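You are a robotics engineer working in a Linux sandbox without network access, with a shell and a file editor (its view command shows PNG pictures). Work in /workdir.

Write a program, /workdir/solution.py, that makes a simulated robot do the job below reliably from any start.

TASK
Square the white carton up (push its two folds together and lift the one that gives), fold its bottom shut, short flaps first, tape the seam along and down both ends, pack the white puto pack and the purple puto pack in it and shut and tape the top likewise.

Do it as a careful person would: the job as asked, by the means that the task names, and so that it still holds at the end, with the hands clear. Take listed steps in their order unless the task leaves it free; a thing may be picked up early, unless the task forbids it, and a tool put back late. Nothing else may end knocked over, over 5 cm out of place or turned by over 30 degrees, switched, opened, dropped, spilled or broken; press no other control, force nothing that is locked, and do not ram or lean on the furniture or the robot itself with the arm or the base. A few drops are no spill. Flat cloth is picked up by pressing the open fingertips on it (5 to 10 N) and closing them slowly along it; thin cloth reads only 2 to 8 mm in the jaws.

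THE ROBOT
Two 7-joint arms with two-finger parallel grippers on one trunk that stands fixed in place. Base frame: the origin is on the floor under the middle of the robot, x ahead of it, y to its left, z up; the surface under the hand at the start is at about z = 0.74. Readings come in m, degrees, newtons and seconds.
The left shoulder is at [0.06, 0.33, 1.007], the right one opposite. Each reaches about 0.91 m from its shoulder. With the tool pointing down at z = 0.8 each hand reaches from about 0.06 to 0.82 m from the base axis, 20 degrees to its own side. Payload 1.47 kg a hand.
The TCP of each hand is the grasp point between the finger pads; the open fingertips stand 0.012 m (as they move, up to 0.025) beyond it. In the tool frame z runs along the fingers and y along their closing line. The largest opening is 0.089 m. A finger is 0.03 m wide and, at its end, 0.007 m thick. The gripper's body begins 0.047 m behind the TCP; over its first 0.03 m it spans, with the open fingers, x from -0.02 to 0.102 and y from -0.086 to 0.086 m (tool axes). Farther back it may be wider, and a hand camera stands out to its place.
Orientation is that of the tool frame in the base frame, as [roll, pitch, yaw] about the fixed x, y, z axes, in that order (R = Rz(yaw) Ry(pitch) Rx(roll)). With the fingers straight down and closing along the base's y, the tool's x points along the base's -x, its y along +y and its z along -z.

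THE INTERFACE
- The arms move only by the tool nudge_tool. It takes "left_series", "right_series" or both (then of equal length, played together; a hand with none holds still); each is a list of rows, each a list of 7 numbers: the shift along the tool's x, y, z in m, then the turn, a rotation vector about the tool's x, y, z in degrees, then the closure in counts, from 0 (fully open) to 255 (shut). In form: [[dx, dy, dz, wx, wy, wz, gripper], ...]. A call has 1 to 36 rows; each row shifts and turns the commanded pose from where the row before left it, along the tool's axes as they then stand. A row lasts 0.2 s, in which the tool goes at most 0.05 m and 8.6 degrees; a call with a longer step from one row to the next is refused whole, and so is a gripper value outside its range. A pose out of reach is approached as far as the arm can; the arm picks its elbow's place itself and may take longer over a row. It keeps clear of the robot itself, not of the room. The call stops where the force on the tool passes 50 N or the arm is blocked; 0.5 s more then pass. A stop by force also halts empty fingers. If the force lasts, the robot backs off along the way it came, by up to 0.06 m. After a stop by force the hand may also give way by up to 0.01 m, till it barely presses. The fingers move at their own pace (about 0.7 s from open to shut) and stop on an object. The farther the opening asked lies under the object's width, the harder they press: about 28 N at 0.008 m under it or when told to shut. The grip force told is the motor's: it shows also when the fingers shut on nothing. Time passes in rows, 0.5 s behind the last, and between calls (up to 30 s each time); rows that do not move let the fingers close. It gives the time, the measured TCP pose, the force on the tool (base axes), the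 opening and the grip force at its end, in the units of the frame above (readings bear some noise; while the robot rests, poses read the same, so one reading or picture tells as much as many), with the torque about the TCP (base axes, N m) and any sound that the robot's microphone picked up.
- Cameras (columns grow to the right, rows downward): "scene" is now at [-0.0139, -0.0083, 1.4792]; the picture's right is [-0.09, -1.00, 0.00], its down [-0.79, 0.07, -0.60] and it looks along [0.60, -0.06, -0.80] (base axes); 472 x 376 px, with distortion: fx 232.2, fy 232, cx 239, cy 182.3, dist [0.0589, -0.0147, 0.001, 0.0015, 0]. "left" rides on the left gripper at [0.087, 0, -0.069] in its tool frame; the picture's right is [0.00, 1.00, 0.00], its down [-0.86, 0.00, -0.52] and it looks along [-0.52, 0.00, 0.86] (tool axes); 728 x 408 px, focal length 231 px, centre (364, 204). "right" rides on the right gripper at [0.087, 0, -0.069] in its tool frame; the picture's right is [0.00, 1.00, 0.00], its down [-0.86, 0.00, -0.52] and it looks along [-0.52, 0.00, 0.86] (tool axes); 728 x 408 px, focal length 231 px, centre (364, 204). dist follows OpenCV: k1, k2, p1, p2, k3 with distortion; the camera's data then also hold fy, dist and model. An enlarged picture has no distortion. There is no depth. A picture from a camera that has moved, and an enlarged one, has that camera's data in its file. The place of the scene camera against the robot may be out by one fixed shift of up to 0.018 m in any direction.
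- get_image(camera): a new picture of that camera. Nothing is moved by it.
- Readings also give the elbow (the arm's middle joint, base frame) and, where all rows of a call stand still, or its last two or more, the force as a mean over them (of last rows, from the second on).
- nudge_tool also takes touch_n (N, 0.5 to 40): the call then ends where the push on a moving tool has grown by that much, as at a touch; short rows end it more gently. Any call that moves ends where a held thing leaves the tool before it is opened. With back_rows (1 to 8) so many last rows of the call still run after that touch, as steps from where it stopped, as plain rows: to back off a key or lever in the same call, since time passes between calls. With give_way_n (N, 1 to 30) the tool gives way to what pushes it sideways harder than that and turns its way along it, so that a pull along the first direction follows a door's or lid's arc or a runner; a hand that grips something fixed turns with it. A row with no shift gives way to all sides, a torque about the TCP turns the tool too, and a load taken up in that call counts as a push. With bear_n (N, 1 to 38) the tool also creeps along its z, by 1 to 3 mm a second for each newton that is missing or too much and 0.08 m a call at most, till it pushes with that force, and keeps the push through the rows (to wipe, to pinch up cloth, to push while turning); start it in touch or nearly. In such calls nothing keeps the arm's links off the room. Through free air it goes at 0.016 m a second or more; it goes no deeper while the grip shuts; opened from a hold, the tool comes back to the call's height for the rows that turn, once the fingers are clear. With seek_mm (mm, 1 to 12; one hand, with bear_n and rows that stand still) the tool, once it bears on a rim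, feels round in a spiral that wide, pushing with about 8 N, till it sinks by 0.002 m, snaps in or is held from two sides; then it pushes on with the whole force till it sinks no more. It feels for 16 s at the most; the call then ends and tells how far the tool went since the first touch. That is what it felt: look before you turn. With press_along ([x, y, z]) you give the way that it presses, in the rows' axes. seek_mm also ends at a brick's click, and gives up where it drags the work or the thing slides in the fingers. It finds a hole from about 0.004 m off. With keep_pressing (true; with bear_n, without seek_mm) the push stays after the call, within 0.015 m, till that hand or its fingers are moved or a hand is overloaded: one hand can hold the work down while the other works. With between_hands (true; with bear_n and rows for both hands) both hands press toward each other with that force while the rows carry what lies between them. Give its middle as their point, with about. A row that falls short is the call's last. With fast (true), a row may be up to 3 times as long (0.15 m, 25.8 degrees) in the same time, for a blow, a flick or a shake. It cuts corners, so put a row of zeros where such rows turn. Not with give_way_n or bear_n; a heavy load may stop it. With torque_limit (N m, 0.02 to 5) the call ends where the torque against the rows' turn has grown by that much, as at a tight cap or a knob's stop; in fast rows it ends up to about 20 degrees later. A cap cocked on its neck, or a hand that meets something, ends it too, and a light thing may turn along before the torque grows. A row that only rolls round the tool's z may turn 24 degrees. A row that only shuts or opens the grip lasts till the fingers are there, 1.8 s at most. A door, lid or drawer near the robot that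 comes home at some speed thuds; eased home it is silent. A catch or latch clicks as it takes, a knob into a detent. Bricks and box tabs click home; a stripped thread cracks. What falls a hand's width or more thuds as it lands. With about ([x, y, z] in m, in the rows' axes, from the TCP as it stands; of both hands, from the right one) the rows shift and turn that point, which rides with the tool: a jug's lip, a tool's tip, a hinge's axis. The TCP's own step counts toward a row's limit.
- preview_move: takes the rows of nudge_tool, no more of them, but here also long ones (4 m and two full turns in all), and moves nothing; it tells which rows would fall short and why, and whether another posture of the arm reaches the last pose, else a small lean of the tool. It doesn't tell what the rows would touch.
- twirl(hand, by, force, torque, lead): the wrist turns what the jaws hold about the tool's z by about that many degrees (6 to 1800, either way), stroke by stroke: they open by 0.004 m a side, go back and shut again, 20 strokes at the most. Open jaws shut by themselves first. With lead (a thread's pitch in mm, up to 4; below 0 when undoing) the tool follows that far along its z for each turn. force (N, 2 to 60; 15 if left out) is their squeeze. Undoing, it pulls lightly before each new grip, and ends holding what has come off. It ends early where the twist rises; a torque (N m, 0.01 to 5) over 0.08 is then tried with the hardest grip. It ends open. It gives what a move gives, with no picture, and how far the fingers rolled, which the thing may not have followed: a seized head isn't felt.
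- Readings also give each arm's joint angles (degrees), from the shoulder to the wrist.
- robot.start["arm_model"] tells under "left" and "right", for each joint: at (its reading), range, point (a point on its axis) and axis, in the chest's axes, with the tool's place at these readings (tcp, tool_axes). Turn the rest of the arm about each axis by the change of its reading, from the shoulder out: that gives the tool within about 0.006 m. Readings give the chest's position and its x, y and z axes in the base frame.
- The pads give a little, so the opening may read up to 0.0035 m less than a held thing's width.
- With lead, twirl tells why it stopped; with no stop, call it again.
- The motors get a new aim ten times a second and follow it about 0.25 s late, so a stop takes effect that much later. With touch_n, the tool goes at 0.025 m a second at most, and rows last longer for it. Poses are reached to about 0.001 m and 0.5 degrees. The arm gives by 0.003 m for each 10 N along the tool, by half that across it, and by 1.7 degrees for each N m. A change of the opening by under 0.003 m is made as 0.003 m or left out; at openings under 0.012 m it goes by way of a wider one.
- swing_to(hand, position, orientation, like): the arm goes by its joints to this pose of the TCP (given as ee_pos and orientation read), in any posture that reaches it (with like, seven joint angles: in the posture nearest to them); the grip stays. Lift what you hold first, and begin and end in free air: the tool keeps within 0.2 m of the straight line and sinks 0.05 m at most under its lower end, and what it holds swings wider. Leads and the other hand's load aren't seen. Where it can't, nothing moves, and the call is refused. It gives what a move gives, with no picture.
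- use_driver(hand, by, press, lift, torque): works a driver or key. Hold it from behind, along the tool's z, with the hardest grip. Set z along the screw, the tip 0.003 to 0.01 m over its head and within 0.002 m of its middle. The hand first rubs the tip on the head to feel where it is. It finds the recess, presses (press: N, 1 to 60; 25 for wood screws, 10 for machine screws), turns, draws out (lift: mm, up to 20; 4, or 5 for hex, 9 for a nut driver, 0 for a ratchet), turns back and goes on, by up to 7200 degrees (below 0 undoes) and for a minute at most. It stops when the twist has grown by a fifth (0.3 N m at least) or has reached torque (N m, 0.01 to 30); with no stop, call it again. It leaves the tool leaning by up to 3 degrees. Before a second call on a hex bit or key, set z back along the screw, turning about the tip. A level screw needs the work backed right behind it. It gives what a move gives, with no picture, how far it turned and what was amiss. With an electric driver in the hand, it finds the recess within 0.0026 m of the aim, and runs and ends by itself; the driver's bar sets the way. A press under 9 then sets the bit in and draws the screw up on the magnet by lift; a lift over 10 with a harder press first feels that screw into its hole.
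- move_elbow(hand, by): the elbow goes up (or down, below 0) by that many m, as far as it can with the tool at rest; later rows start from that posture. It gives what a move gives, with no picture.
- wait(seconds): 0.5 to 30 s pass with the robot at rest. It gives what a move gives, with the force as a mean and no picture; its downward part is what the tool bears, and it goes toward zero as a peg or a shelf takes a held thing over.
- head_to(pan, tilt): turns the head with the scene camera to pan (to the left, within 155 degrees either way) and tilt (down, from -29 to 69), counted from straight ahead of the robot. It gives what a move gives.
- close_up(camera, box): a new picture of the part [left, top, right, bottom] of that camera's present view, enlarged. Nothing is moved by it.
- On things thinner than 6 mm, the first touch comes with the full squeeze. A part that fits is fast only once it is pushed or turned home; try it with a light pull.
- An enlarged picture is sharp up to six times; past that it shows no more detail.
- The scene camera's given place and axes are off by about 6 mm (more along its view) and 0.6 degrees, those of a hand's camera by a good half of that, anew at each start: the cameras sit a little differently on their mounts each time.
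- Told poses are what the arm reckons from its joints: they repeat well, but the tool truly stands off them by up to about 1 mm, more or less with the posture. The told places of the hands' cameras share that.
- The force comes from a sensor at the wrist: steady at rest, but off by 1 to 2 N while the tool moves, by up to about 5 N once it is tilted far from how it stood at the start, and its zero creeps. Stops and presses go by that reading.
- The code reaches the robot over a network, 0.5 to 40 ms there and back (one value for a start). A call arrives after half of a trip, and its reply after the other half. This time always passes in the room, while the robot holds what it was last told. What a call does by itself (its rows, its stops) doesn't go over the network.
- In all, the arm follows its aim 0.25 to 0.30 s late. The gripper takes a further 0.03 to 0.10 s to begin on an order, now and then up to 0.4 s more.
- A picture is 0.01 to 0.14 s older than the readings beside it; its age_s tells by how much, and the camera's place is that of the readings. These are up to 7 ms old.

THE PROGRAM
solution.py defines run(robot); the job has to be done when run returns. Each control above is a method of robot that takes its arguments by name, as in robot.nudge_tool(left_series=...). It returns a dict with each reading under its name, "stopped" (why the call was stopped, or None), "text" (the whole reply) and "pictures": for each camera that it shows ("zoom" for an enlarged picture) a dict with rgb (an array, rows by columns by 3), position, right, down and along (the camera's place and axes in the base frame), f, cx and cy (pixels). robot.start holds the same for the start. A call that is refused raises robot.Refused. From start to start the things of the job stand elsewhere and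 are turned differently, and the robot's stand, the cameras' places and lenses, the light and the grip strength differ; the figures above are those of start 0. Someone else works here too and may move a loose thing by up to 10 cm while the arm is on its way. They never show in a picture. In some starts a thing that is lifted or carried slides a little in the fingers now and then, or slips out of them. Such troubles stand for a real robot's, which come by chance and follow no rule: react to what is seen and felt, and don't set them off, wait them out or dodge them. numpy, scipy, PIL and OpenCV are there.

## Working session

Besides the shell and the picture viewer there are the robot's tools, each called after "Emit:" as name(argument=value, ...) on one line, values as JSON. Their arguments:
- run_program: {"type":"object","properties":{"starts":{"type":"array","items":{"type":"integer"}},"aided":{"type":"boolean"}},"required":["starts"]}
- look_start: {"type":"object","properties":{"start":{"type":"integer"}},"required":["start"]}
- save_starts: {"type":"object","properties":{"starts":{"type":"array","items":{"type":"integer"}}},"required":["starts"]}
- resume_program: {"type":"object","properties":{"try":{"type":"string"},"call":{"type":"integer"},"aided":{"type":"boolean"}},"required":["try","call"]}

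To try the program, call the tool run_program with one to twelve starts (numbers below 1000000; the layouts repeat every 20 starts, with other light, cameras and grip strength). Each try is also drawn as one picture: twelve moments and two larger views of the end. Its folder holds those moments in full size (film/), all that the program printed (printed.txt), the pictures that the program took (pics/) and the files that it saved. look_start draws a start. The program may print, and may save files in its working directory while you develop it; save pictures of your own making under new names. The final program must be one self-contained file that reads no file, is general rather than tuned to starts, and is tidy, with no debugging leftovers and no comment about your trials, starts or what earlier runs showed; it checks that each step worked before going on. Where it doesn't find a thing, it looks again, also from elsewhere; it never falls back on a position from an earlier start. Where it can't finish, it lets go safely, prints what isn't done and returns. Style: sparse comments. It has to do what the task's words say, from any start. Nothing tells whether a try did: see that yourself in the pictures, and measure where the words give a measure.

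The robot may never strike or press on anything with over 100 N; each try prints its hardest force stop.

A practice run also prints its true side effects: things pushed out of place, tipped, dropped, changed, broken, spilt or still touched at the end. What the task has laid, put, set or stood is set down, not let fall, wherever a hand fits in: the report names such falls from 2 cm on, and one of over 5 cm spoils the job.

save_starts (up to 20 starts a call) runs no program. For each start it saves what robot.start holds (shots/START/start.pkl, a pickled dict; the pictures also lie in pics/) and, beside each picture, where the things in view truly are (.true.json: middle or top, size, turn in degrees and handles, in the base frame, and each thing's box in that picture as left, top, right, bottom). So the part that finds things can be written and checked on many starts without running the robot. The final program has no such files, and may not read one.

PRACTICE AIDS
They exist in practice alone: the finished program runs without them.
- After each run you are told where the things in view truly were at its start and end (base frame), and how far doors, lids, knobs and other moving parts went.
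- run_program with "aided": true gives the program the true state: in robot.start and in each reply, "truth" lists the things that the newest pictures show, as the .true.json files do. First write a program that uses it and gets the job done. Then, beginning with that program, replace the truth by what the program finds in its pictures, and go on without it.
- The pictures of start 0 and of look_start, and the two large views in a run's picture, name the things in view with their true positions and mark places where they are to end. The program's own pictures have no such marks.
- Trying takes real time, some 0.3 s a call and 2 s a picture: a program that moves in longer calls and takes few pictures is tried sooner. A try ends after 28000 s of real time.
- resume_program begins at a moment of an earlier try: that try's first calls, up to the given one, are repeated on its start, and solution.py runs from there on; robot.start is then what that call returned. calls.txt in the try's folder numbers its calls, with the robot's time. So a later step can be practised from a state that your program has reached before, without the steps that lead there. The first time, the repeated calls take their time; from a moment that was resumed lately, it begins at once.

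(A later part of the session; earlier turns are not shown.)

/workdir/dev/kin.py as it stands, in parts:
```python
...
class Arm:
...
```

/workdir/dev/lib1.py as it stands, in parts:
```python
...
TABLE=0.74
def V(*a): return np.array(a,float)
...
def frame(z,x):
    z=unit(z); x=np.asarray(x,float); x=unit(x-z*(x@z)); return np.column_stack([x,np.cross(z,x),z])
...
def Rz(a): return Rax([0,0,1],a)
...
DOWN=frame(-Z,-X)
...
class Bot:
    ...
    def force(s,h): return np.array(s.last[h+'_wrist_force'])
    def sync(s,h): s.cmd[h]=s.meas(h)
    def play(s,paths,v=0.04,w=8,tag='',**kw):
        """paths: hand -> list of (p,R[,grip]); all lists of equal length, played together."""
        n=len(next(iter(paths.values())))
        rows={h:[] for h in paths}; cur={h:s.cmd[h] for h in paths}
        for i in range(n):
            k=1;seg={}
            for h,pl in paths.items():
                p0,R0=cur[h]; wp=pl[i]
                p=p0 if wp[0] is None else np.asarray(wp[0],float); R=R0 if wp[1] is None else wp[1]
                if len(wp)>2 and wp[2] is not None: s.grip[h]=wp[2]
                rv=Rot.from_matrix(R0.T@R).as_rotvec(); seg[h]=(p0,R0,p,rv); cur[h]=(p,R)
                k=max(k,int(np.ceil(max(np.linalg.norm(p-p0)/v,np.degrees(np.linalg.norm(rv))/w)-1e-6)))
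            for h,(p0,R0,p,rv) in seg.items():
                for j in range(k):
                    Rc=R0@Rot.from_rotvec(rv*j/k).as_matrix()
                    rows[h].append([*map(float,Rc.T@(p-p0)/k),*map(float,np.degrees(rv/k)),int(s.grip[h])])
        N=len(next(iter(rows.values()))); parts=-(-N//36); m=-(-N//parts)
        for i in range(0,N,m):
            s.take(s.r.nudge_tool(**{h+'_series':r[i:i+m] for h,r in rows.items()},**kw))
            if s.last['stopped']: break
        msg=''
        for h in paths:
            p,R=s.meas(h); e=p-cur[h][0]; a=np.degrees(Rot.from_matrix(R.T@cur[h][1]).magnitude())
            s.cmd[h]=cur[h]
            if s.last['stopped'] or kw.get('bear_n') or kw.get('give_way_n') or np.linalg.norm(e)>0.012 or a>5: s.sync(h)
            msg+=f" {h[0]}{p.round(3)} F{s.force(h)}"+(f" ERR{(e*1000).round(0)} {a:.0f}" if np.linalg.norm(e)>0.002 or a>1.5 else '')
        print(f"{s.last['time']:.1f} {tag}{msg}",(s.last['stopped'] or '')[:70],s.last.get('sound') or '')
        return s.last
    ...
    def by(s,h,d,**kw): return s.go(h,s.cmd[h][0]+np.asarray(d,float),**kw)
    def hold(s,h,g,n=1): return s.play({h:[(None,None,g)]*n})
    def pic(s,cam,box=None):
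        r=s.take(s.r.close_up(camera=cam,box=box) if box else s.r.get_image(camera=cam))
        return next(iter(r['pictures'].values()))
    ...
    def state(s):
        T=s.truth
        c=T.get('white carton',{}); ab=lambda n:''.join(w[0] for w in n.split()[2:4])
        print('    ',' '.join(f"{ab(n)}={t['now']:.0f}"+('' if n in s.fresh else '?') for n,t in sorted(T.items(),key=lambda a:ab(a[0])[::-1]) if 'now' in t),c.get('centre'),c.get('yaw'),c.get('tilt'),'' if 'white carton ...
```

View /workdir/dev/m.png

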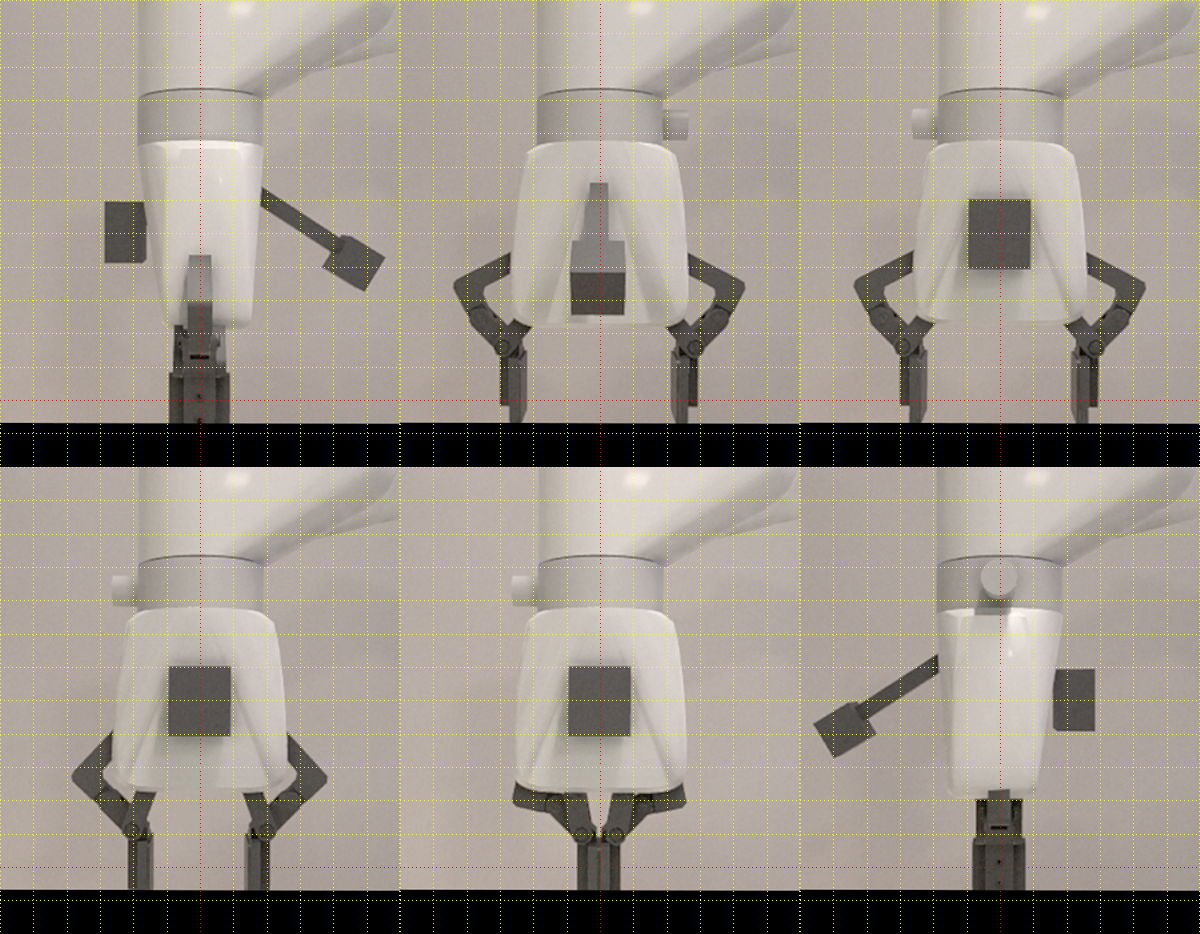

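```bash
cd /workdir
cat dev/lib1.py > solution.py; cat >> solution.py <<'E'

def run(robot):
    b=Bot(robot)
    T=b.truth['white carton']; c=V(*T['centre'][:2],TABLE); u=Rz(T['yaw'])@X; v=np.cross(Z,u)
    b.play({'left':[([0.5,0.1,1.0],Rz(90)@DOWN)],'right':[([0.5,-0.25,1.0],Rz(-90)@DOWN)]})
    P=b.truth['white puto pack']; R=frame(-Z,Rz(P['yaw'])@X); p=V(*P['centre'])
    b.play({'left':[(p+0.1*Z,R,20),(p+0.008*Z,R)]}); b.hold('left',125,3); print(b.last['left_finger_gap'],b.last['left_grip_force'])
    q=V(0.45,0.45,p[2])
    b.play({'left':[(p+0.1*Z,R),(q+0.1*Z,R),(q+0.011*Z,R)]}); b.hold('left',20,2); b.by('left',0.15*Z)
    lean=lambda s,a:frame(-Z*np.cos(np.radians(a))+s*u*np.sin(np.radians(a)),v)
    tip=lambda p,R:(p-R[:,2]*0.0245,R,255)
    A=c-0.111*u; B=c+0.262*u
    b.play({'left':[tip(A-0.018*u+0.15*Z,lean(1,15)),tip(A-0.018*u+0.003*Z,lean(1,15))],'right':[tip(B+0.02*u+0.15*Z,lean(-1,15)),tip(B+0.02*u+0.003*Z,lean(-1,15))]})
    b.pic('scene')
    def st(s,th,ll,hl=0.003,sq=0):
        t=np.radians(th); d=np.cos(t)*u+np.sin(t)*Z
        k=min(1,th/40)
        return tip(A+s*u-0.006*u+hl*Z,lean(1,ll)),tip(A+(s+0.223+0.006-sq)*u+0.15*d+(0.003-0.012*k)*Z+max(0,th-90)*0.0002*u,lean(-1,15))
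    def go(*S):
        P=[st(*s) for s in S]; b.play({'left':[p[0] for p in P],'right':[p[1] for p in P]},v=0.01,w=3,tag=str(S[-1][1])); b.state()
    go((0,0,15))
    for sq in (0.005,0.01,0.015,0.02): go((0,0,15,0.003,sq))
    go((0,10,15,0.003,0.015)); go((0,20,15,0.003,0.008)); go((0,35,15,0.003,0.0))
    go((0.01,50,20,0.005)); b.pic('scene')
    go((0.02,70,35,0.008)); go((0.03,90,45,0.012))
    for th in (80,70,60,50,40,30): go((0.03,th,45,0.012))
    go(*[(0.03,th,45,0.012) for th in (45,60,75,90)]); go((0.03,102,58,0.025)); go((0.03,115,68,0.036))
    b.pic('scene',[200,110,400,270])
    for th in (105,95,85,75,65,55,45): go((0.03,th,68,0.036))
    b.pic('scene',[200,110,400,270])
E
cat > dev/log.sh <<'E'
#!/bin/bash
cat $(ls -d /workdir/runs/* | tail -1)/printed.txt | cut -c1-${1:-170}
E
chmod +x dev/log.sh
```

```text
(no output)
```

Emit:
run_program(starts=[6], aided=true)

```text
start 6: the program ran to its end; ended at 52 s after 38 calls; force stops 1, the hardest at 56 N; side effects: none; picture: runs/010_start6/film.png
truly, at the start (base frame, m): white carton middle [0.516, -0.015, 0.741], turned -90.0 degrees; white puto pack middle [0.546, 0.17, 0.762], turned -2.0 degrees; white carton inside top [0.471, -0.015, 0.818], turned -90.0 degrees; purple puto pack middle [0.616, 0.321, 0.762], turned -161.0 degrees; white carton back bottom flap middle [0.428, -0.165, 0.75], turned to 0.0 degrees (shut 90.0, open 0.0); white carton back wall middle [0.516, -0.165, 0.75], turned to 178.0 degrees (shut 90.0, open 0.0); white carton front bottom flap middle [0.428, -0.015, 0.741], turned to 0.0 degrees (shut 90.0, open 0.0); white carton back top flap middle [0.604, -0.165, 0.75], turned to 0.0 degrees (shut 90.0, open 0.0); white carton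 left bottom flap middle [0.431, 0.02, 0.748], turned to 0.0 degrees (shut 90.0, open 0.0); white carton left wall middle [0.516, 0.02, 0.748], turned to 2.0 degrees (shut 90.0, open 0.0); white carton front top flap middle [0.604, -0.015, 0.741], turned to 0.0 degrees (shut 90.0, open 0.0); white carton left top flap middle [0.601, 0.02, 0.748], turned to 0.0 degrees (shut 90.0, open 0.0); red tape gun middle [0.54, -0.416, 0.769], turned 10.0 degrees
truly, at the end (base frame, m): white carton middle [0.522, 0.023, 0.741], turned -90.0 degrees; white puto pack middle [0.45, 0.451, 0.762], turned -2.0 degrees; white carton inside top [0.477, 0.023, 0.818], turned -90.0 degrees; purple puto pack middle [0.616, 0.321, 0.762], turned -161.0 degrees; white carton left wall middle [0.522, 0.058, 0.748], turned to 2.0 degrees (shut 90.0, open 0.0); white carton left bottom flap middle [0.437, 0.058, 0.747], turned to 0.2 degrees (shut 90.0, open 0.0); white carton left top flap middle [0.606, 0.058, 0.747], turned to 0.2 degrees (shut 90.0, open 0.0); white carton front bottom flap middle [0.434, 0.023, 0.742], turned to 0.2 degrees (shut 90.0, open 0.0); white carton front top flap middle [0.61, 0.023, 0.742], turned to 0.2 degrees (shut 90.0, open 0.0); white carton right wall middle [0.522, -0.163, 0.744], turned to 2.0 degrees (shut 90.0, open 0.0); red tape gun middle [0.54, -0.416, 0.769], turned 10.0 degrees; white carton back wall middle [0.522, -0.127, 0.75], turned to 178.0 degrees (shut 90.0, open 0.0); white carton right top flap middle [0.606, -0.162, 0.744], turned to -0.1 degrees (shut 90.0, open 0.0); white carton back bottom flap middle [0.434, -0.127, 0.75], turned to 0.5 degrees (shut 90.0, open 0.0); white carton back top flap middle [0.609, -0.127, 0.75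], turned to 0.5 degrees (shut 90.0, open 0.0); carton leaflet middle [0.885, -0.09, 0.873], turned -90.0 degrees
truly, parts that move: white carton back bottom flap turns from 90 (shut) to 0 (open) degrees: 0 at the start, 0 to 0.5 on the way, 0.5 at the end; white carton back wall turns from 90 (shut) to 0 (open) degrees: 178 at the start, 178 to 178 on the way, 178 at the end; white carton front bottom flap turns from 90 (shut) to 0 (open) degrees: 0 at the start, 0 to 0.2 on the way, 0.2 at the end; white carton back top flap turns from 90 (shut) to 0 (open) degrees: 0 at the start, 0 to 0.5 on the way, 0.5 at the end; white carton left bottom flap turns from 90 (shut) to 0 (open) degrees: 0 at the start, 0 to 0.2 on the way, 0.2 at the end; white carton left wall turns from 90 (shut) to 0 (open) degrees: 2 at the start, 2 to 2.1 on the way, 2 at the end; white carton front top flap turns from 90 (shut) to 0 (open) degrees: 0 at the start, 0 to 0.2 on the way, 0.2 at the end; white carton left top flap turns from 90 (shut) to 0 (open) degrees: 0 at the start, 0 to 0.2 on the way, 0.2 at the end
 -0.2 -0.6] r[ 0.516 -0.22   0.896] F[-0.1 -0.1  0.2]  
     bb=0 fb=0 lb=0 bt=0 ft=0 lt=0 bw=178 lw=2 [0.522, 0.023, 0.741] -90.0 0 
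33.7 60 l[0.517 0.089 0.77 ] F[ 0.3 -0.1 -0.7] r[ 0.516 -0.245  0.885] F[ 0.3 -0.4  0. ]  
     bb=0 fb=0 lb=0 bt=0 ft=0 lt=0 bw=178 lw=2 [0.522, 0.023, 0.741] -90.0 0 
34.8 50 l[0.517 0.089 0.77 ] F[ 0.3 -0.2 -0.6] r[ 0.516 -0.266  0.869] F[-0.3 -0.2 -0.2]  
     bb=0 fb=0 lb=0 bt=0 ft=0 lt=0 bw=178 lw=2 [0.522, 0.023, 0.741] -90.0 0 
36.0 40 l[0.517 0.089 0.77 ] F[ 0.4  0.  -0.6] r[ 0.516 -0.284  0.851] F[-0.2  0.2  0. ]  
     bb=0 fb=0 lb=0 bt=0 ft=0 lt=0 bw=178 lw=2 [0.522, 0.023, 0.741] -90.0 0 
37.1 30 l[0.517 0.09  0.77 ] F[ 0.2 -0.3 -0.6] r[ 0.516 -0.299  0.832] F[ 0.1  0.2 -0.2]  
     bb=0 fb=0 lb=0 bt=0 ft=0 lt=0 bw=178 lw=2 [0.522, 0.023, 0.741] -90.0 0 
41.0 90 l[0.517 0.09  0.77 ] F[ 0.3 -0.2 -0.7] r[ 0.515 -0.169  0.904] F[-0.2 -0.2 -0.3]  
     bb=0 fb=0 lb=0 bt=0 ft=0 lt=0 bw=178 lw=2 [0.522, 0.023, 0.741] -90.0 0 
42.7 102 l[0.517 0.094 0.778] F[ 0.6 -0.5 -1. ] r[ 0.516 -0.141  0.902] F[-0.1 -0.1 -0.2]  
     bb=0 fb=0 lb=0 bt=0 ft=0 lt=0 bw=178 lw=2 [0.522, 0.023, 0.741] -90.0 0 
44.2 115 l[0.517 0.095 0.785] F[ 0.6 -0.5 -1.1] r[ 0.516 -0.111  0.891] F[ 0.  -0.1  0.2]  
     bb=0 fb=0 lb=0 bt=0 ft=0 lt=0 bw=178 lw=2 [0.522, 0.023, 0.741] -90.0 0 
45.4 105 l[0.517 0.095 0.785] F[ 0.6 -0.6 -1. ] r[ 0.515 -0.134  0.9  ] F[-0.2  0.3 -0.3]  
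     bb=0 fb=0 lb=0 bt=0 ft=0 lt=0 bw=178 lw=2 [0.522, 0.023, 0.741] -90.0 0 
46.5 95 l[0.517 0.095 0.785] F[ 0.7 -0.6 -1.1] r[ 0.516 -0.158  0.905] F[ 0.   0.1 -0.2]  
     bb=0 fb=0 lb=0 bt=0 ft=0 lt=0 bw=178 lw=2 [0.522, 0.023, 0.741] -90.0 0 
47.7 85 l[0.517 0.095 0.785] F[ 0.6 -0.6 -1.1] r[ 0.516 -0.183  0.904] F[ 0.  -0.2 -0.2]  
     bb=0 fb=0 lb=0 bt=0 ft=0 lt=0 bw=178 lw=2 [0.522, 0.023, 0.741] -90.0 0 
48.8 75 l[0.516 0.095 0.785] F[ 0.7 -0.6 -1.1] r[ 0.516 -0.209  0.899] F[ 0.1 -0.1 -0.2]  
     bb=0 fb=0 lb=0 bt=0 ft=0 lt=0 bw=178 lw=2 [0.522, 0.023, 0.741] -90.0 0 
50.0 65 l[0.516 0.095 0.785] F[ 0.6 -0.6 -1. ] r[ 0.516 -0.233  0.89 ] F[0.1 0.1 0.1]  
     bb=0 fb=0 lb=0 bt=0 ft=0 lt=0 bw=178 lw=2 [0.522, 0.023, 0.741] -90.0 0 
51.1 55 l[0.517 0.095 0.785] F[ 0.7 -0.6 -1. ] r[ 0.516 -0.256  0.877] F[ 0.1  0.1 -0.1]  
     bb=0 fb=0 lb=0 bt=0 ft=0 lt=0 bw=178 lw=2 [0.522, 0.023, 0.741] -90.0 0 
52.3 45 l[0.517 0.095 0.785] F[ 0.8 -0.6 -1.1] r[ 0.516 -0.275  0.86 ] F[ 0.   0.1 -0.1]  
     bb=0 fb=0 lb=0 bt=0 ft=0 lt=0 bw=178 lw=2 [0.522, 0.023, 0.741] -90.0 0
```

```bash
cd /workdir && dev/log.sh | sed 's/bb=.*bw/bw/' | head -38
```

```text
3.0  l[0.5   0.1   1.001] F[-0.3  0.1  0. ] r[ 0.5  -0.25  1.  ] F[-0.1  0.   0. ]  
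6.3  l[0.546 0.17  0.771] F[0.2 0.2 0.3]  
7.9  l[0.546 0.17  0.771] F[ 1.4  0.3 -0.3]  
0.0548 24.8
11.3  l[0.45  0.451 0.774] F[ 0.8  0.1 -1.8]  
12.7  l[0.45  0.451 0.774] F[ 0.3  0.6 -0.1]  
14.0  l[0.45  0.451 0.924] F[ 0.4  0.4 -0.2]  
17.9  l[0.516 0.121 0.767] F[ 0.3  0.1 -0.4] r[ 0.515 -0.303  0.766] F[-0.2  0.1  0.3]  
18.9 0 l[0.516 0.108 0.767] F[ 0.2  0.2 -0.4] r[ 0.516 -0.29   0.766] F[ 0.  -0.3  0. ]  
     bw=178 lw=2 [0.516, -0.015, 0.741] -90.0 0 
19.7 0 l[0.516 0.108 0.767] F[ 0.2  0.4 -0.3] r[ 0.516 -0.284  0.767] F[-0.2 -0.9  0.3]  
     bw=178 lw=2 [0.516, -0.013, 0.742] -90.0 0 
20.4 0 l[0.517 0.11  0.768] F[0.2 2.7 1.8] ERR[1. 1. 2.] 0 r[ 0.515 -0.281  0.767] F[ 0.  -3.9  0.1] ERR[-1. -2.  0.] 0  
     bw=178 lw=2 [0.516, -0.01, 0.741] -90.0 0 
21.1 0 l[0.517 0.11  0.769] F[0.4 4.1 3.4] ERR[1. 2. 2.] 0 r[ 0.516 -0.277  0.767] F[ 0.2 -5.5  0.4] ERR[-0. -3.  1.] 0  
     bw=178 lw=2 [0.517, -0.006, 0.741] -90.0 0 
21.9 0 l[0.518 0.111 0.77 ] F[0.3 5.3 4.7] ERR[2. 3. 3.] 0 r[ 0.515 -0.274  0.767] F[ 0.  -7.  -0.5] ERR[-1. -5.  0.] 1  
     bw=178 lw=2 [0.517, -0.003, 0.741] -90.0 0 
23.0 10 l[0.518 0.111 0.77 ] F[0.2 5.4 4.6] ERR[2. 3. 3.] 0 r[ 0.515 -0.274  0.79 ] F[ 0.  -2.5 -0.6] ERR[-1. -1. -0.] 0  
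     bw=178 lw=2 [0.517, -0.003, 0.748] -90.0 3 
24.2 20 l[0.518 0.11  0.77 ] F[0.3 3.5 4.4] ERR[2. 2. 3.] 0 r[ 0.515 -0.273  0.812] F[ 0.2 -1.4 -0.4]  
     bw=178 lw=2 [0.517, -0.004, 0.755] -90.0 7 
25.5 35 l[0.518 0.11  0.77 ] F[0.1 4.4 4.7] ERR[2. 2. 3.] 0 r[ 0.516 -0.266  0.843] F[-0.1 -6.3  0.8] ERR[ 0. -4.  1.] 1  
     bw=178 lw=2 [0.517, -0.002, 0.764] -90.0 12 
27.1 50 l[0.519 0.106 0.773] F[0.8 8.5 7.4] ERR[3. 5. 5.] 1 r[ 0.517 -0.255  0.872] F[  0.  -13.2   3.2] ERR[ 1. -9.  2.] 1  
     bw=178 lw=2 [0.518, 0.003, 0.773] -90.0 17 
28.7 70 l[0.523 0.11  0.777] F[-0.8 19.5 15.5] ERR[ 7. 14.  9.] 1 r[ 0.52  -0.23   0.901] F[  0.  -29.1   9.4] ERR[  4. -19.   5.] 2  
     bw=178 lw=2 [0.52, 0.019, 0.781] -90.0 21 
30.1 90 l[0.526 0.114 0.778] F[ 0.7  0.4 -0.6] ERR[10. 25.  9.] 7 r[ 0.522 -0.218  0.906] F[-0.2 -0.3  0.3] ERR[  6. -48.   2.] 2 stopped in row 5 (right hand): the force
     bw=178 lw=2 [0.522, 0.023, 0.742] -90.0 0 
31.4 80 l[0.517 0.09  0.77 ] F[ 0.3 -0.1 -0.5] r[ 0.516 -0.196  0.903] F[-0.2 -0.2 -0.1]  
     bw=178 lw=2 [0.522, 0.023, 0.741] -90.0 0 
32.5 70 l[0.517 0.089 0.77 ] F[ 0.5 -0.2 -0.6] r[ 0.516 -0.22   0.896] F[-0.1 -0.1  0.2]  
     bw=178 lw=2 [0.522, 0.023, 0.741] -90.0 0 
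33.7 60 l[0.517 0.089 0.77 ] F[ 0.3 -0.1 -0.7] r[ 0.516 -0.245  0.885] F[ 0.3 -0.4  0. ]  
     bw=178 lw=2 [0.522, 0.023, 0.741] -90.0 0 
34.8 50 l[0.517 0.089 0.77 ] F[ 0.3 -0.2 -0.6] r[ 0.516 -0.266  0.869] F[-0.3 -0.2 -0.2]  
     bw=178 lw=2 [0.522, 0.023, 0.741] -90.0 0 
```

```bash
cd /workdir && sed -n 5,9p runs/010_start6/calls.txt; cat > dev/exp.py <<'E'

def run(robot):
    b=Bot(robot)
    c=V(0.516,-0.015,TABLE); u=-Y; v=X
    lean=lambda s,a:frame(-Z*np.cos(np.radians(a))+s*u*np.sin(np.radians(a)),v)
    tip=lambda p,R:(p-R[:,2]*0.0245,R,255)
    A=c-0.111*u; B=c+0.262*u
    LL,LR,HR=8,30,0.001
    b.play({'left':[tip(A-0.014*u+0.15*Z,lean(1,LL)),tip(A-0.014*u+0.012*Z,lean(1,LL))],'right':[tip(B+0.016*u+0.15*Z,lean(-1,LR)),tip(B+0.016*u+0.014*Z,lean(-1,LR))]})
    b.pic('scene')
    b.by('left',-0.03*Z,touch_n=3,v=0.004)
    b.by('right',-0.03*Z,touch_n=3,v=0.004); b.by('right',HR*Z)
    b.by('left',0.009*u,v=0.004)
    b.by('right',-0.03*u,touch_n=5,v=0.004); b.state()
    b.by('right',-0.004*u); b.state()
    b.by('right',0.012*Z); b.state()
    for i in range(9):
        b.by('right',-0.004*u+0.001*Z); print(b.force('left'),end=''); b.state()
        if b.truth['white carton left wall']['now']>5: break
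E
cat dev/lib1.py dev/exp.py > solution.py
```

```text
5 12.7 s nudge_tool
6 14.0 s nudge_tool
7 17.9 s nudge_tool
8 18.0 s get_image
9 18.9 s nudge_tool
```

Emit:
resume_program(try="010_start6", call=6, aided=true)

```text
start 6: the program ran to its end; ended at 33 s after 18 calls; force stops 0; side effects: none; picture: runs/011_start6/film.png
truly, at the start (base frame, m): white carton middle [0.516, -0.015, 0.741], turned -90.0 degrees; white puto pack middle [0.546, 0.17, 0.762], turned -2.0 degrees; white carton inside top [0.471, -0.015, 0.818], turned -90.0 degrees; purple puto pack middle [0.616, 0.321, 0.762], turned -161.0 degrees; white carton back bottom flap middle [0.428, -0.165, 0.75], turned to 0.0 degrees (shut 90.0, open 0.0); white carton back wall middle [0.516, -0.165, 0.75], turned to 178.0 degrees (shut 90.0, open 0.0); white carton front bottom flap middle [0.428, -0.015, 0.741], turned to 0.0 degrees (shut 90.0, open 0.0); white carton back top flap middle [0.604, -0.165, 0.75], turned to 0.0 degrees (shut 90.0, open 0.0); white carton left bottom flap middle [0.431, 0.02, 0.748], turned to 0.0 degrees (shut 90.0, open 0.0); white carton left wall middle [0.516, 0.02, 0.748], turned to 2.0 degrees (shut 90.0, open 0.0); white carton front top flap middle [0.604, -0.015, 0.741], turned to 0.0 degrees (shut 90.0, open 0.0); white carton left top flap middle [0.601, 0.02, 0.748], turned to 0.0 degrees (shut 90.0, open 0.0); red tape gun middle [0.54, -0.416, 0.769], turned 10.0 degrees
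truly, at the end (base frame, m): white carton middle [0.516, -0.015, 0.741], turned -90.0 degrees; white puto pack middle [0.45, 0.451, 0.762], turned -2.0 degrees; white carton inside top [0.472, -0.015, 0.818], turned -90.0 degrees; purple puto pack middle [0.616, 0.321, 0.762], turned -161.0 degrees; white carton back wall middle [0.516, -0.165, 0.75], turned to 178.0 degrees (shut 90.0, open 0.0); white carton left wall middle [0.516, 0.02, 0.748], turned to 2.0 degrees (shut 90.0, open 0.0); white carton right top flap middle [0.601, -0.2, 0.744], turned to -0.0 degrees (shut 90.0, open 0.0); white carton left bottom flap middle [0.432, 0.02, 0.748], turned to 0.0 degrees (shut 90.0, open 0.0); white carton back bottom flap middle [0.428, -0.165, 0.75], turned to 0.0 degrees (shut 90.0, open 0.0); white carton left top flap middle [0.601, 0.02, 0.748], turned to 0.0 degrees (shut 90.0, open 0.0); white carton back top flap middle [0.604, -0.165, 0.75], turned to 0.0 degrees (shut 90.0, open 0.0); white carton front bottom flap middle [0.428, -0.015, 0.742], turned to 0.0 degrees (shut 90.0, open 0.0); white carton front top flap middle [0.604, -0.015, 0.742], turned to 0.0 degrees (shut 90.0, open 0.0); red tape gun middle [0.541, -0.417, 0.769], turned 10.0 degrees; carton leaflet middle [0.885, -0.09, 0.873], turned -90.0 degrees
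truly, parts that move: white carton back bottom flap turns from 90 (shut) to 0 (open) degrees: 0 at the start, 0 to 0 on the way, 0 at the end; white carton back wall turns from 90 (shut) to 0 (open) degrees: 178 at the start, 178 to 178 on the way, 178 at the end; white carton front bottom flap turns from 90 (shut) to 0 (open) degrees: 0 at the start, 0 to 0 on the way, 0 at the end; white carton back top flap turns from 90 (shut) to 0 (open) degrees: 0 at the start, 0 to 0 on the way, 0 at the end; white carton left bottom flap turns from 90 (shut) to 0 (open) degrees: 0 at the start, 0 to 0 on the way, 0 at the end; white carton left wall turns from 90 (shut) to 0 (open) degrees: 2 at the start, 2 to 2 on the way, 2 at the end; white carton front top flap turns from 90 (shut) to 0 (open) degrees: 0 at the start, 0 to 0 on the way, 0 at the end; white carton left top flap turns from 90 (shut) to 0 (open) degrees: 0 at the start, 0 to 0 on the way, 0 at the end
17.9  l[0.515 0.112 0.775] F[ 0.2  0.2 -0.6] r[ 0.516 -0.306  0.775] F[-0.5 -0.4 -0.3]  
19.4  l[0.515 0.113 0.765] F[-0.1  0.   0.4] ERR[-1. -0. 19.] 0 stopped in row 5 (left hand): the force on the tool changed by as much 
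20.4  r[ 0.515 -0.306  0.773] F[-0.7 -0.2  0.2] ERR[-1. -1. 28.] 0 stopped in row 3 (right hand): the force on the tool changed by as muc 
21.2  r[ 0.515 -0.306  0.774] F[ 0.  -0.4  0.1]  
22.3  l[0.515 0.104 0.765] F[ 0.4  0.4 -0.5]  
24.6  r[ 0.516 -0.274  0.774] F[-0.5  0.3  0.9] ERR[1. 2. 0.] 0  
     bb=0 fb=0 lb=0 bt=0 ft=0 lt=0 bw=178 lw=2 [0.516, -0.015, 0.742] -90.0 0 
25.4  r[ 0.515 -0.272  0.775] F[ 0.1 -0.6  0.5]  
     bb=0 fb=0 lb=0 bt=0 ft=0 lt=0 bw=178 lw=2 [0.516, -0.015, 0.742] -90.0 0 
26.2  r[ 0.516 -0.271  0.786] F[-0.4 -0.4 -0.3]  
     bb=0 fb=0 lb=0 bt=0 ft=0 lt=0 bw=178 lw=2 [0.516, -0.015, 0.741] -90.0 0 
27.0  r[ 0.515 -0.267  0.787] F[ 0.  -0.2 -0.2]  
[ 0.   0.4 -0.4]     bb=0 fb=0 lb=0 bt=0 ft=0 lt=0 bw=178 lw=2 [0.516, -0.015, 0.741] -90.0 0 
27.7  r[ 0.515 -0.263  0.789] F[-0.5  0.   0. ]  
[ 0.1  0.2 -0.4]     bb=0 fb=0 lb=0 bt=0 ft=0 lt=0 bw=178 lw=2 [0.516, -0.015, 0.741] -90.0 0 
28.5  r[ 0.516 -0.259  0.789] F[-0.3 -0.1 -0.4]  
[-0.1  0.2 -0.4]     bb=0 fb=0 lb=0 bt=0 ft=0 lt=0 bw=178 lw=2 [0.516, -0.015, 0.741] -90.0 0 
29.2  r[ 0.515 -0.255  0.79 ] F[-0.2 -0.2 -0.3]  
[-0.2  0.2 -0.3]     bb=0 fb=0 lb=0 bt=0 ft=0 lt=0 bw=178 lw=2 [0.516, -0.015, 0.741] -90.0 0 
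30.0  r[ 0.516 -0.251  0.792] F[-0.1 -0.4 -0.1]  
[ 0.   0.2 -0.4]     bb=0 fb=0 lb=0 bt=0 ft=0 lt=0 bw=178 lw=2 [0.516, -0.015, 0.741] -90.0 0 
30.7  r[ 0.515 -0.247  0.793] F[-0.2 -0.1 -0.2]  
[ 0.   0.3 -0.4]     bb=0 fb=0 lb=0 bt=0 ft=0 lt=0 bw=178 lw=2 [0.516, -0.015, 0.741] -90.0 0 
31.5  r[ 0.515 -0.243  0.794] F[-0.6 -0.5  0.1]  
[-0.1  0.2 -0.2]     bb=0 fb=0 lb=0 bt=0 ft=0 lt=0 bw=178 lw=2 [0.516, -0.015, 0.741] -90.0 0 
32.2  r[ 0.516 -0.239  0.795] F[-0.1 -0.2 -0.3]  
[ 0.   0.4 -0.4]     bb=0 fb=0 lb=0 bt=0 ft=0 lt=0 bw=178 lw=2 [0.516, -0.015, 0.741] -90.0 0 
32.9  r[ 0.516 -0.234  0.796] F[ 0.  -0.1 -0.4] ERR[0. 2. 1.] 0  
[ 0.   0.3 -0.4]     bb=0 fb=0 lb=0 bt=0 ft=0 lt=0 bw=178 lw=2 [0.516, -0.015, 0.741] -90.0 0
```

```bash
cd /workdir && sed -i 's/LL,LR,HR=8,30,0.001/LL,LR,HR=8,10,0.0055/' dev/exp.py && python3 - <<'E'
s=open('dev/lib1.py').read()
s=s.replace("""        print('    ',' '.join(f"{ab(n)}={t['now']:.0f}"+('' if n in s.fresh else '?') for n,t in sorted(T.items(),key=lambda a:ab(a[0])[::-1]) if 'now' in t),""","""        print('    ',' '.join(f"{ab(n)}={t['now']:.0f}"+('' if n in s.fresh else '?') for n,t in sorted(T.items(),key=lambda a:ab(a[0])[::-1]) if 'now' in t and abs(t['now'])>1.5 and ab(n) not in ('bw','rw')),""")
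s=s.replace("(s.last['stopped'] or '')[:70],s.last.get('sound') or '')","(s.last['stopped'] or '').replace('the force on the tool changed by as much as was asked','touch').replace('stopped in ','').split(';')[0][:80],s.last.get('sound') or '')")
open('dev/lib1.py','w').write(s)
E
cat dev/lib1.py dev/exp.py > solution.py
```

```text
(no output)
```

Emit:
resume_program(try="010_start6", call=6, aided=true)

```text
start 6: the program ran to its end; ended at 30 s after 12 calls; force stops 0; side effects: cake carton is still touched; cake carton right is still touched; cake carton back is still touched; cake carton left is still touched; picture: runs/012_start6/film.png
truly, at the start (base frame, m): white carton middle [0.516, -0.015, 0.741], turned -90.0 degrees; white puto pack middle [0.546, 0.17, 0.762], turned -2.0 degrees; white carton inside top [0.471, -0.015, 0.818], turned -90.0 degrees; purple puto pack middle [0.616, 0.321, 0.762], turned -161.0 degrees; white carton back bottom flap middle [0.428, -0.165, 0.75], turned to 0.0 degrees (shut 90.0, open 0.0); white carton back wall middle [0.516, -0.165, 0.75], turned to 178.0 degrees (shut 90.0, open 0.0); white carton front bottom flap middle [0.428, -0.015, 0.741], turned to 0.0 degrees (shut 90.0, open 0.0); white carton back top flap middle [0.604, -0.165, 0.75], turned to 0.0 degrees (shut 90.0, open 0.0); white carton left bottom flap middle [0.431, 0.02, 0.748], turned to 0.0 degrees (shut 90.0, open 0.0); white carton left wall middle [0.516, 0.02, 0.748], turned to 2.0 degrees (shut 90.0, open 0.0); white carton front top flap middle [0.604, -0.015, 0.741], turned to 0.0 degrees (shut 90.0, open 0.0); white carton left top flap middle [0.601, 0.02, 0.748], turned to 0.0 degrees (shut 90.0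, open 0.0); red tape gun middle [0.54, -0.416, 0.769], turned 10.0 degrees
truly, at the end (base frame, m): white puto pack middle [0.45, 0.451, 0.762], turned -2.0 degrees; white carton inside top [0.473, -0.005, 0.818], turned -90.0 degrees; purple puto pack middle [0.616, 0.321, 0.762], turned -161.0 degrees; white carton left wall middle [0.518, 0.031, 0.755], turned to 7.7 degrees (shut 90.0, open 0.0); white carton right wall middle [0.517, -0.19, 0.752], turned to 7.7 degrees (shut 90.0, open 0.0); white carton left bottom flap middle [0.433, 0.031, 0.755], turned to 0.0 degrees (shut 90.0, open 0.0); white carton left top flap middle [0.602, 0.03, 0.755], turned to 0.0 degrees (shut 90.0, open 0.0); white carton back wall middle [0.517, -0.154, 0.765], turned to 172.3 degrees (shut 90.0, open 0.0); white carton right bottom flap middle [0.433, -0.189, 0.752], turned to -0.0 degrees (shut 90.0, open 0.0); white carton right top flap middle [0.602, -0.19, 0.752], turned to -0.0 degrees (shut 90.0, open 0.0); red tape gun middle [0.54, -0.416, 0.769], turned 10.0 degrees; white carton back bottom flap middle [0.429, -0.153, 0.765], turned to 0.0 degrees (shut 90.0, open 0.0); white carton front bottom flap middle [0.43, -0.005, 0.741], turned to 0.0 degrees (shut 90.0, open 0.0); white carton back top flap middle [0.605, -0.154, 0.765], turned to 0.0 degrees (shut 90.0, open 0.0); carton leaflet middle [0.885, -0.09, 0.873], turned -90.0 degrees
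truly, parts that move: white carton back bottom flap turns from 90 (shut) to 0 (open) degrees: 0 at the start, 0 to 0 on the way, 0 at the end; white carton back wall turns from 90 (shut) to 0 (open) degrees: 178 at the start, 172.3 to 178 on the way, 172.3 at the end; white carton front bottom flap turns from 90 (shut) to 0 (open) degrees: 0 at the start, 0 to 0 on the way, 0 at the end; white carton back top flap turns from 90 (shut) to 0 (open) degrees: 0 at the start, 0 to 0 on the way, 0 at the end; white carton left bottom flap turns from 90 (shut) to 0 (open) degrees: 0 at the start, 0 to 0 on the way, 0 at the end; white carton left wall turns from 90 (shut) to 0 (open) degrees: 2 at the start, 2 to 7.7 on the way, 7.7 at the end; white carton front top flap turns from 90 (shut) to 0 (open) degrees: 0 at the start, 0 to 0 on the way, 0 at the end; white carton left top flap turns from 90 (shut) to 0 (open) degrees: 0 at the start, 0 to 0 on the way, 0 at the end
18.5  l[0.516 0.112 0.775] F[ 0.2  0.1 -0.6] r[ 0.516 -0.297  0.779] F[-0.2  0.1  0. ]  
20.0  l[0.516 0.112 0.765] F[ 0.2  0.  -0.4] ERR[-0. -1. 19.] 0 row 5 (left hand): touch 
21.7  r[ 0.516 -0.296  0.764] F[-0.3 -0.1  0.7] ERR[-0.  1. 16.] 0 row 6 (right hand): touch 
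23.2  r[ 0.516 -0.298  0.77 ] F[-0.3  0.  -0.1]  
24.4  l[0.516 0.104 0.765] F[0.  0.6 0.2]  
26.4  r[ 0.517 -0.282  0.77 ] F[ 0.  -0.7 -0.1] ERR[  1. -15.   0.] 0 row 7 (right hand): touch 
     lw=2 None None None ?
27.2  r[ 0.516 -0.28   0.77 ] F[ 0.1 -4.6  0.1] ERR[-1. -2.  0.] 0  
     lw=2 None None None ?
28.0  r[ 0.516 -0.279  0.781] F[-0.2 -3.3 -0.4] ERR[-1. -2. -1.] 0  
     lw=2 None None None ?
28.7  r[ 0.516 -0.278  0.783] F[ 0.1 -5.6 -0.4] ERR[-1. -4. -1.] 0  
[-0.2  5.1  0.5]     lw=2 None None None ?
29.5  r[ 0.516 -0.275  0.784] F[-0.1 -8.6  0.1] ERR[-1. -5. -1.] 0  
[0.  7.8 0.9]     lw=2 None None None ?
30.2  r[ 0.516 -0.272  0.785] F[  0.2 -10.4   0.3] ERR[-1. -7. -0.] 0  
[0.1 9.7 1.6]     lw=8 None None None ?
```

```bash
cd /workdir && tail -1 runs/012_start6/calls.txt
cat > dev/exp.py <<'E'

def run(robot):
    b=Bot(robot)
    u=-Y; v=X
    lean=lambda s,a:frame(-Z*np.cos(np.radians(a))+s*u*np.sin(np.radians(a)),v)
    tip=lambda p,R:(p-R[:,2]*0.0245,R,255)
    p0=b.cmd['right'][0]; a0=np.radians(8)
    b.play({'right':[(p0+0.15*((np.cos(r)-np.cos(a0))*u+(np.sin(r)-np.sin(a0))*Z)+k*u,None) for r,k in zip(np.radians([15,25,35,45]),(0.004,0.01,0.012,0.014))]},v=0.01); b.state()
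    b.sync('left'); b.sync('right')
    A=V(0.516,0.094,TABLE)
    def st(s,th,ll,hl=0.003,sq=0):
        t=np.radians(th); d=np.cos(t)*u+np.sin(t)*Z
        return tip(A+s*u-0.006*u+hl*Z,lean(1,ll)),tip(A+(s+0.223+0.008-sq)*u+0.15*d-0.007*Z+max(0,th-90)*0.0002*u,lean(-1,10))
    def go(*S):
        P=[st(*s) for s in S]; b.play({'left':[p[0] for p in P],'right':[p[1] for p in P]},v=0.01,w=3,tag=str(S[-1][1])); b.state()
    go((0.01,50,20,0.005)); b.pic('scene')
    go((0.02,70,35,0.008),(0.03,90,45,0.012))
    for th in (70,55,40,25): go((0.03,th,45,0.012))
    go(*[(0.03,th,45,0.012) for th in (45,60,75,90)],(0.03,102,58,0.025),(0.03,115,68,0.036))
    b.pic('scene',[200,110,400,270])
    for th in (100,85,70,55,40): go((0.03,th,68,0.036))
    b.pic('scene',[200,110,400,270])
E
cat dev/lib1.py dev/exp.py > solution.py
```

```text
18 30.2 s nudge_tool
```

Emit:
resume_program(try="012_start6", call=18, aided=true)

```text
start 6: the program ran to its end; ended at 56 s after 16 calls; force stops 0; side effects: none; picture: runs/013_start6/film.png
truly, at the start (base frame, m): white carton middle [0.516, -0.015, 0.741], turned -90.0 degrees; white puto pack middle [0.546, 0.17, 0.762], turned -2.0 degrees; white carton inside top [0.471, -0.015, 0.818], turned -90.0 degrees; purple puto pack middle [0.616, 0.321, 0.762], turned -161.0 degrees; white carton back bottom flap middle [0.428, -0.165, 0.75], turned to 0.0 degrees (shut 90.0, open 0.0); white carton back wall middle [0.516, -0.165, 0.75], turned to 178.0 degrees (shut 90.0, open 0.0); white carton front bottom flap middle [0.428, -0.015, 0.741], turned to 0.0 degrees (shut 90.0, open 0.0); white carton back top flap middle [0.604, -0.165, 0.75], turned to 0.0 degrees (shut 90.0, open 0.0); white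 carton left bottom flap middle [0.431, 0.02, 0.748], turned to 0.0 degrees (shut 90.0, open 0.0); white carton left wall middle [0.516, 0.02, 0.748], turned to 2.0 degrees (shut 90.0, open 0.0); white carton front top flap middle [0.604, -0.015, 0.741], turned to 0.0 degrees (shut 90.0, open 0.0); white carton left top flap middle [0.601, 0.02, 0.748], turned to 0.0 degrees (shut 90.0, open 0.0); red tape gun middle [0.54, -0.416, 0.769], turned 10.0 degrees
truly, at the end (base frame, m): white carton middle [0.517, -0.039, 0.741], turned -90.0 degrees; white puto pack middle [0.45, 0.451, 0.762], turned -2.0 degrees; white carton inside top [0.472, -0.039, 0.818], turned -90.0 degrees; purple puto pack middle [0.616, 0.321, 0.762], turned -161.0 degrees; white carton left wall middle [0.516, 0.005, 0.78], turned to 27.7 degrees (shut 90.0, open 0.0); white carton right wall middle [0.517, -0.216, 0.777], turned to 27.7 degrees (shut 90.0, open 0.0); white carton left bottom flap middle [0.432, 0.005, 0.78], turned to 0.0 degrees (shut 90.0, open 0.0); white carton back wall middle [0.517, -0.172, 0.815], turned to 152.3 degrees (shut 90.0, open 0.0); white carton left top flap middle [0.601, 0.005, 0.78], turned to 0.0 degrees (shut 90.0, open 0.0); white carton right bottom flap middle [0.433, -0.217, 0.776], turned to -0.0 degrees (shut 90.0, open 0.0); white carton right top flap middle [0.602, -0.216, 0.776], turned to -0.0 degrees (shut 90.0, open 0.0); white carton back bottom flap middle [0.429, -0.172, 0.815], turned to 0.0 degrees (shut 90.0, open 0.0); white carton back top flap middle [0.605, -0.172, 0.815], turned to 0.0 degrees (shut 90.0, open 0.0); red tape gun middle [0.54, -0.416, 0.769], turned 10.0 degrees; white carton front bottom flap middle [0.429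, -0.04, 0.742], turned to 0.1 degrees (shut 90.0, open 0.0); carton leaflet middle [0.885, -0.09, 0.873], turned -90.0 degrees
truly, parts that move: white carton back bottom flap turns from 90 (shut) to 0 (open) degrees: 0 at the start, 0 to 0 on the way, 0 at the end; white carton back wall turns from 90 (shut) to 0 (open) degrees: 178 at the start, 92.8 to 178 on the way, 152.3 at the end; white carton front bottom flap turns from 90 (shut) to 0 (open) degrees: 0 at the start, 0 to 0.1 on the way, 0.1 at the end; white carton back top flap turns from 90 (shut) to 0 (open) degrees: 0 at the start, 0 to 0 on the way, 0 at the end; white carton left bottom flap turns from 90 (shut) to 0 (open) degrees: 0 at the start, 0 to 0 on the way, 0 at the end; white carton left wall turns from 90 (shut) to 0 (open) degrees: 2 at the start, 2 to 87.2 on the way, 27.7 at the end; white carton front top flap turns from 90 (shut) to 0 (open) degrees: 0 at the start, 0 to 0 on the way, 0 at the end; white carton left top flap turns from 90 (shut) to 0 (open) degrees: 0 at the start, 0 to 0 on the way, 0 at the end
33.0  r[ 0.515 -0.239  0.87 ] F[ 0.  -3.4  0.3] ERR[-1.  5.  0.] 1  
     lw=44 None None None ?
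34.5 50 l[0.517 0.098 0.769] F[0.4 5.3 2.9] r[ 0.517 -0.248  0.872] F[ 0.  -3.1  0.4]  
     lw=45 None None None ?
37.1 90 l[0.517 0.09  0.768] F[ 0.9  7.  -1.9] ERR[ 1.  3. -1.] 0 r[ 0.52  -0.17   0.914] F[ 0.  -2.8 12.5] ERR[4. 1. 7.] 1  
     lw=87 None None None ?
38.9 70 l[0.516 0.086 0.769] F[ 1.1  2.6 -0.1] r[ 0.519 -0.224  0.901] F[ 1.7 -3.8  5.5] ERR[ 3. -1.  3.] 1  
     lw=66 None None None ?
40.3 55 l[0.515 0.085 0.769] F[0.5 0.4 0.5] ERR[-1. -3. -1.] 0 r[ 0.516 -0.256  0.88 ] F[-0.7 -1.2  0.5]  
     lw=50 None None None ?
41.6 40 l[0.516 0.085 0.768] F[ 0.4 -0.3 -0.9] ERR[-1. -3. -1.] 0 r[ 0.516 -0.286  0.852] F[ 0.6  0.2 -0.2]  
     lw=28 None None None ?
43.0 25 l[0.516 0.085 0.768] F[ 0.6 -0.1 -0.9] ERR[-1. -3. -1.] 0 r[ 0.517 -0.306  0.819] F[ 0.  -0.1  0. ]  
     lw=28 None None None ?
48.9 115 l[0.515 0.091 0.785] F[ 0.8 -0.4 -1.1] ERR[-1. -2. -1.] 0 r[ 0.516 -0.112  0.893] F[ 0.2  0.2 -0.1]  
     lw=28 None None None ?
50.3 100 l[0.515 0.091 0.785] F[ 0.7 -0.5 -1. ] ERR[-1. -2. -1.] 0 r[ 0.516 -0.146  0.904] F[ 0.1  0.  -0.1]  
     lw=28 [0.517, -0.039, 0.741] -90.0 0 
51.6 85 l[0.515 0.091 0.785] F[ 0.8 -0.5 -1.1] ERR[-1. -2. -1.] 0 r[ 0.516 -0.183  0.906] F[ 0.2  0.  -0.1]  
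     lw=28 [0.517, -0.039, 0.741] -90.0 0 
53.0 70 l[0.515 0.091 0.785] F[ 0.7 -0.5 -1. ] ERR[-1. -2. -1.] 0 r[ 0.516 -0.222  0.897] F[ 0.1 -0.1 -0.4]  
     lw=28 [0.517, -0.039, 0.741] -90.0 0 
54.3 55 l[0.515 0.091 0.785] F[ 0.7 -0.6 -1.1] ERR[-1. -2. -1.] 0 r[ 0.516 -0.256  0.879] F[ 0.1  0.1 -0.3]  
     lw=28 [0.517, -0.039, 0.741] -90.0 0 
55.7 40 l[0.515 0.091 0.785] F[ 0.8 -0.6 -1.1] ERR[-1. -2. -1.] 0 r[ 0.517 -0.286  0.853] F[-0.2 -0.1  0. ]  
     lw=28 [0.517, -0.039, 0.741] -90.0 0
```

```bash
cd /workdir && grep 37.1 runs/013_start6/calls.txt; cat > dev/exp.py <<'E'

def run(robot):
    b=Bot(robot)
    u=-Y; v=X
    b.by('left',0.03*Y); b.go('left',[0.45,0.3,1.0],frame(-Z,X)); b.pic('scene'); b.state()
    p0=b.cmd['right'][0]; a0=np.radians(87)
    def arc(t): r=np.radians(t); return p0+0.15*((np.cos(r)-np.cos(a0))*u+(np.sin(r)-np.sin(a0))*Z)+0.003*Z*min(1,(t-87)/20)+0.004*Z*np.clip((t-110)/40,0,1)
    prev=87
    for th in (100,115,130,145,160,170):
        b.play({'right':[(arc(t),None) for t in np.linspace(prev,th,4)[1:]]},v=0.01,tag=str(th)); b.state(); prev=th
    b.pic('scene',[150,110,350,270]); b.state()
    b.by('right',-0.03*Z,touch_n=8,v=0.004); b.state()
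    for th in (160,145,130,115,100,85,70):
        b.play({'right':[(arc(t)+0.02*V(0,-np.sin(np.radians(t)),-np.cos(np.radians(t)))*min(1,(170-t)/30),None) for t in np.linspace(prev,th,4)[1:]]},v=0.01,tag=str(th)); b.state(); prev=th
    b.by('right',V(0,-0.05,0.05)); b.state()
    robot.wait(seconds=20)
    b.pic('scene',[150,110,350,270]); b.state()
E
cat dev/lib1.py dev/exp.py > solution.py
```

```text
22 37.1 s nudge_tool
```

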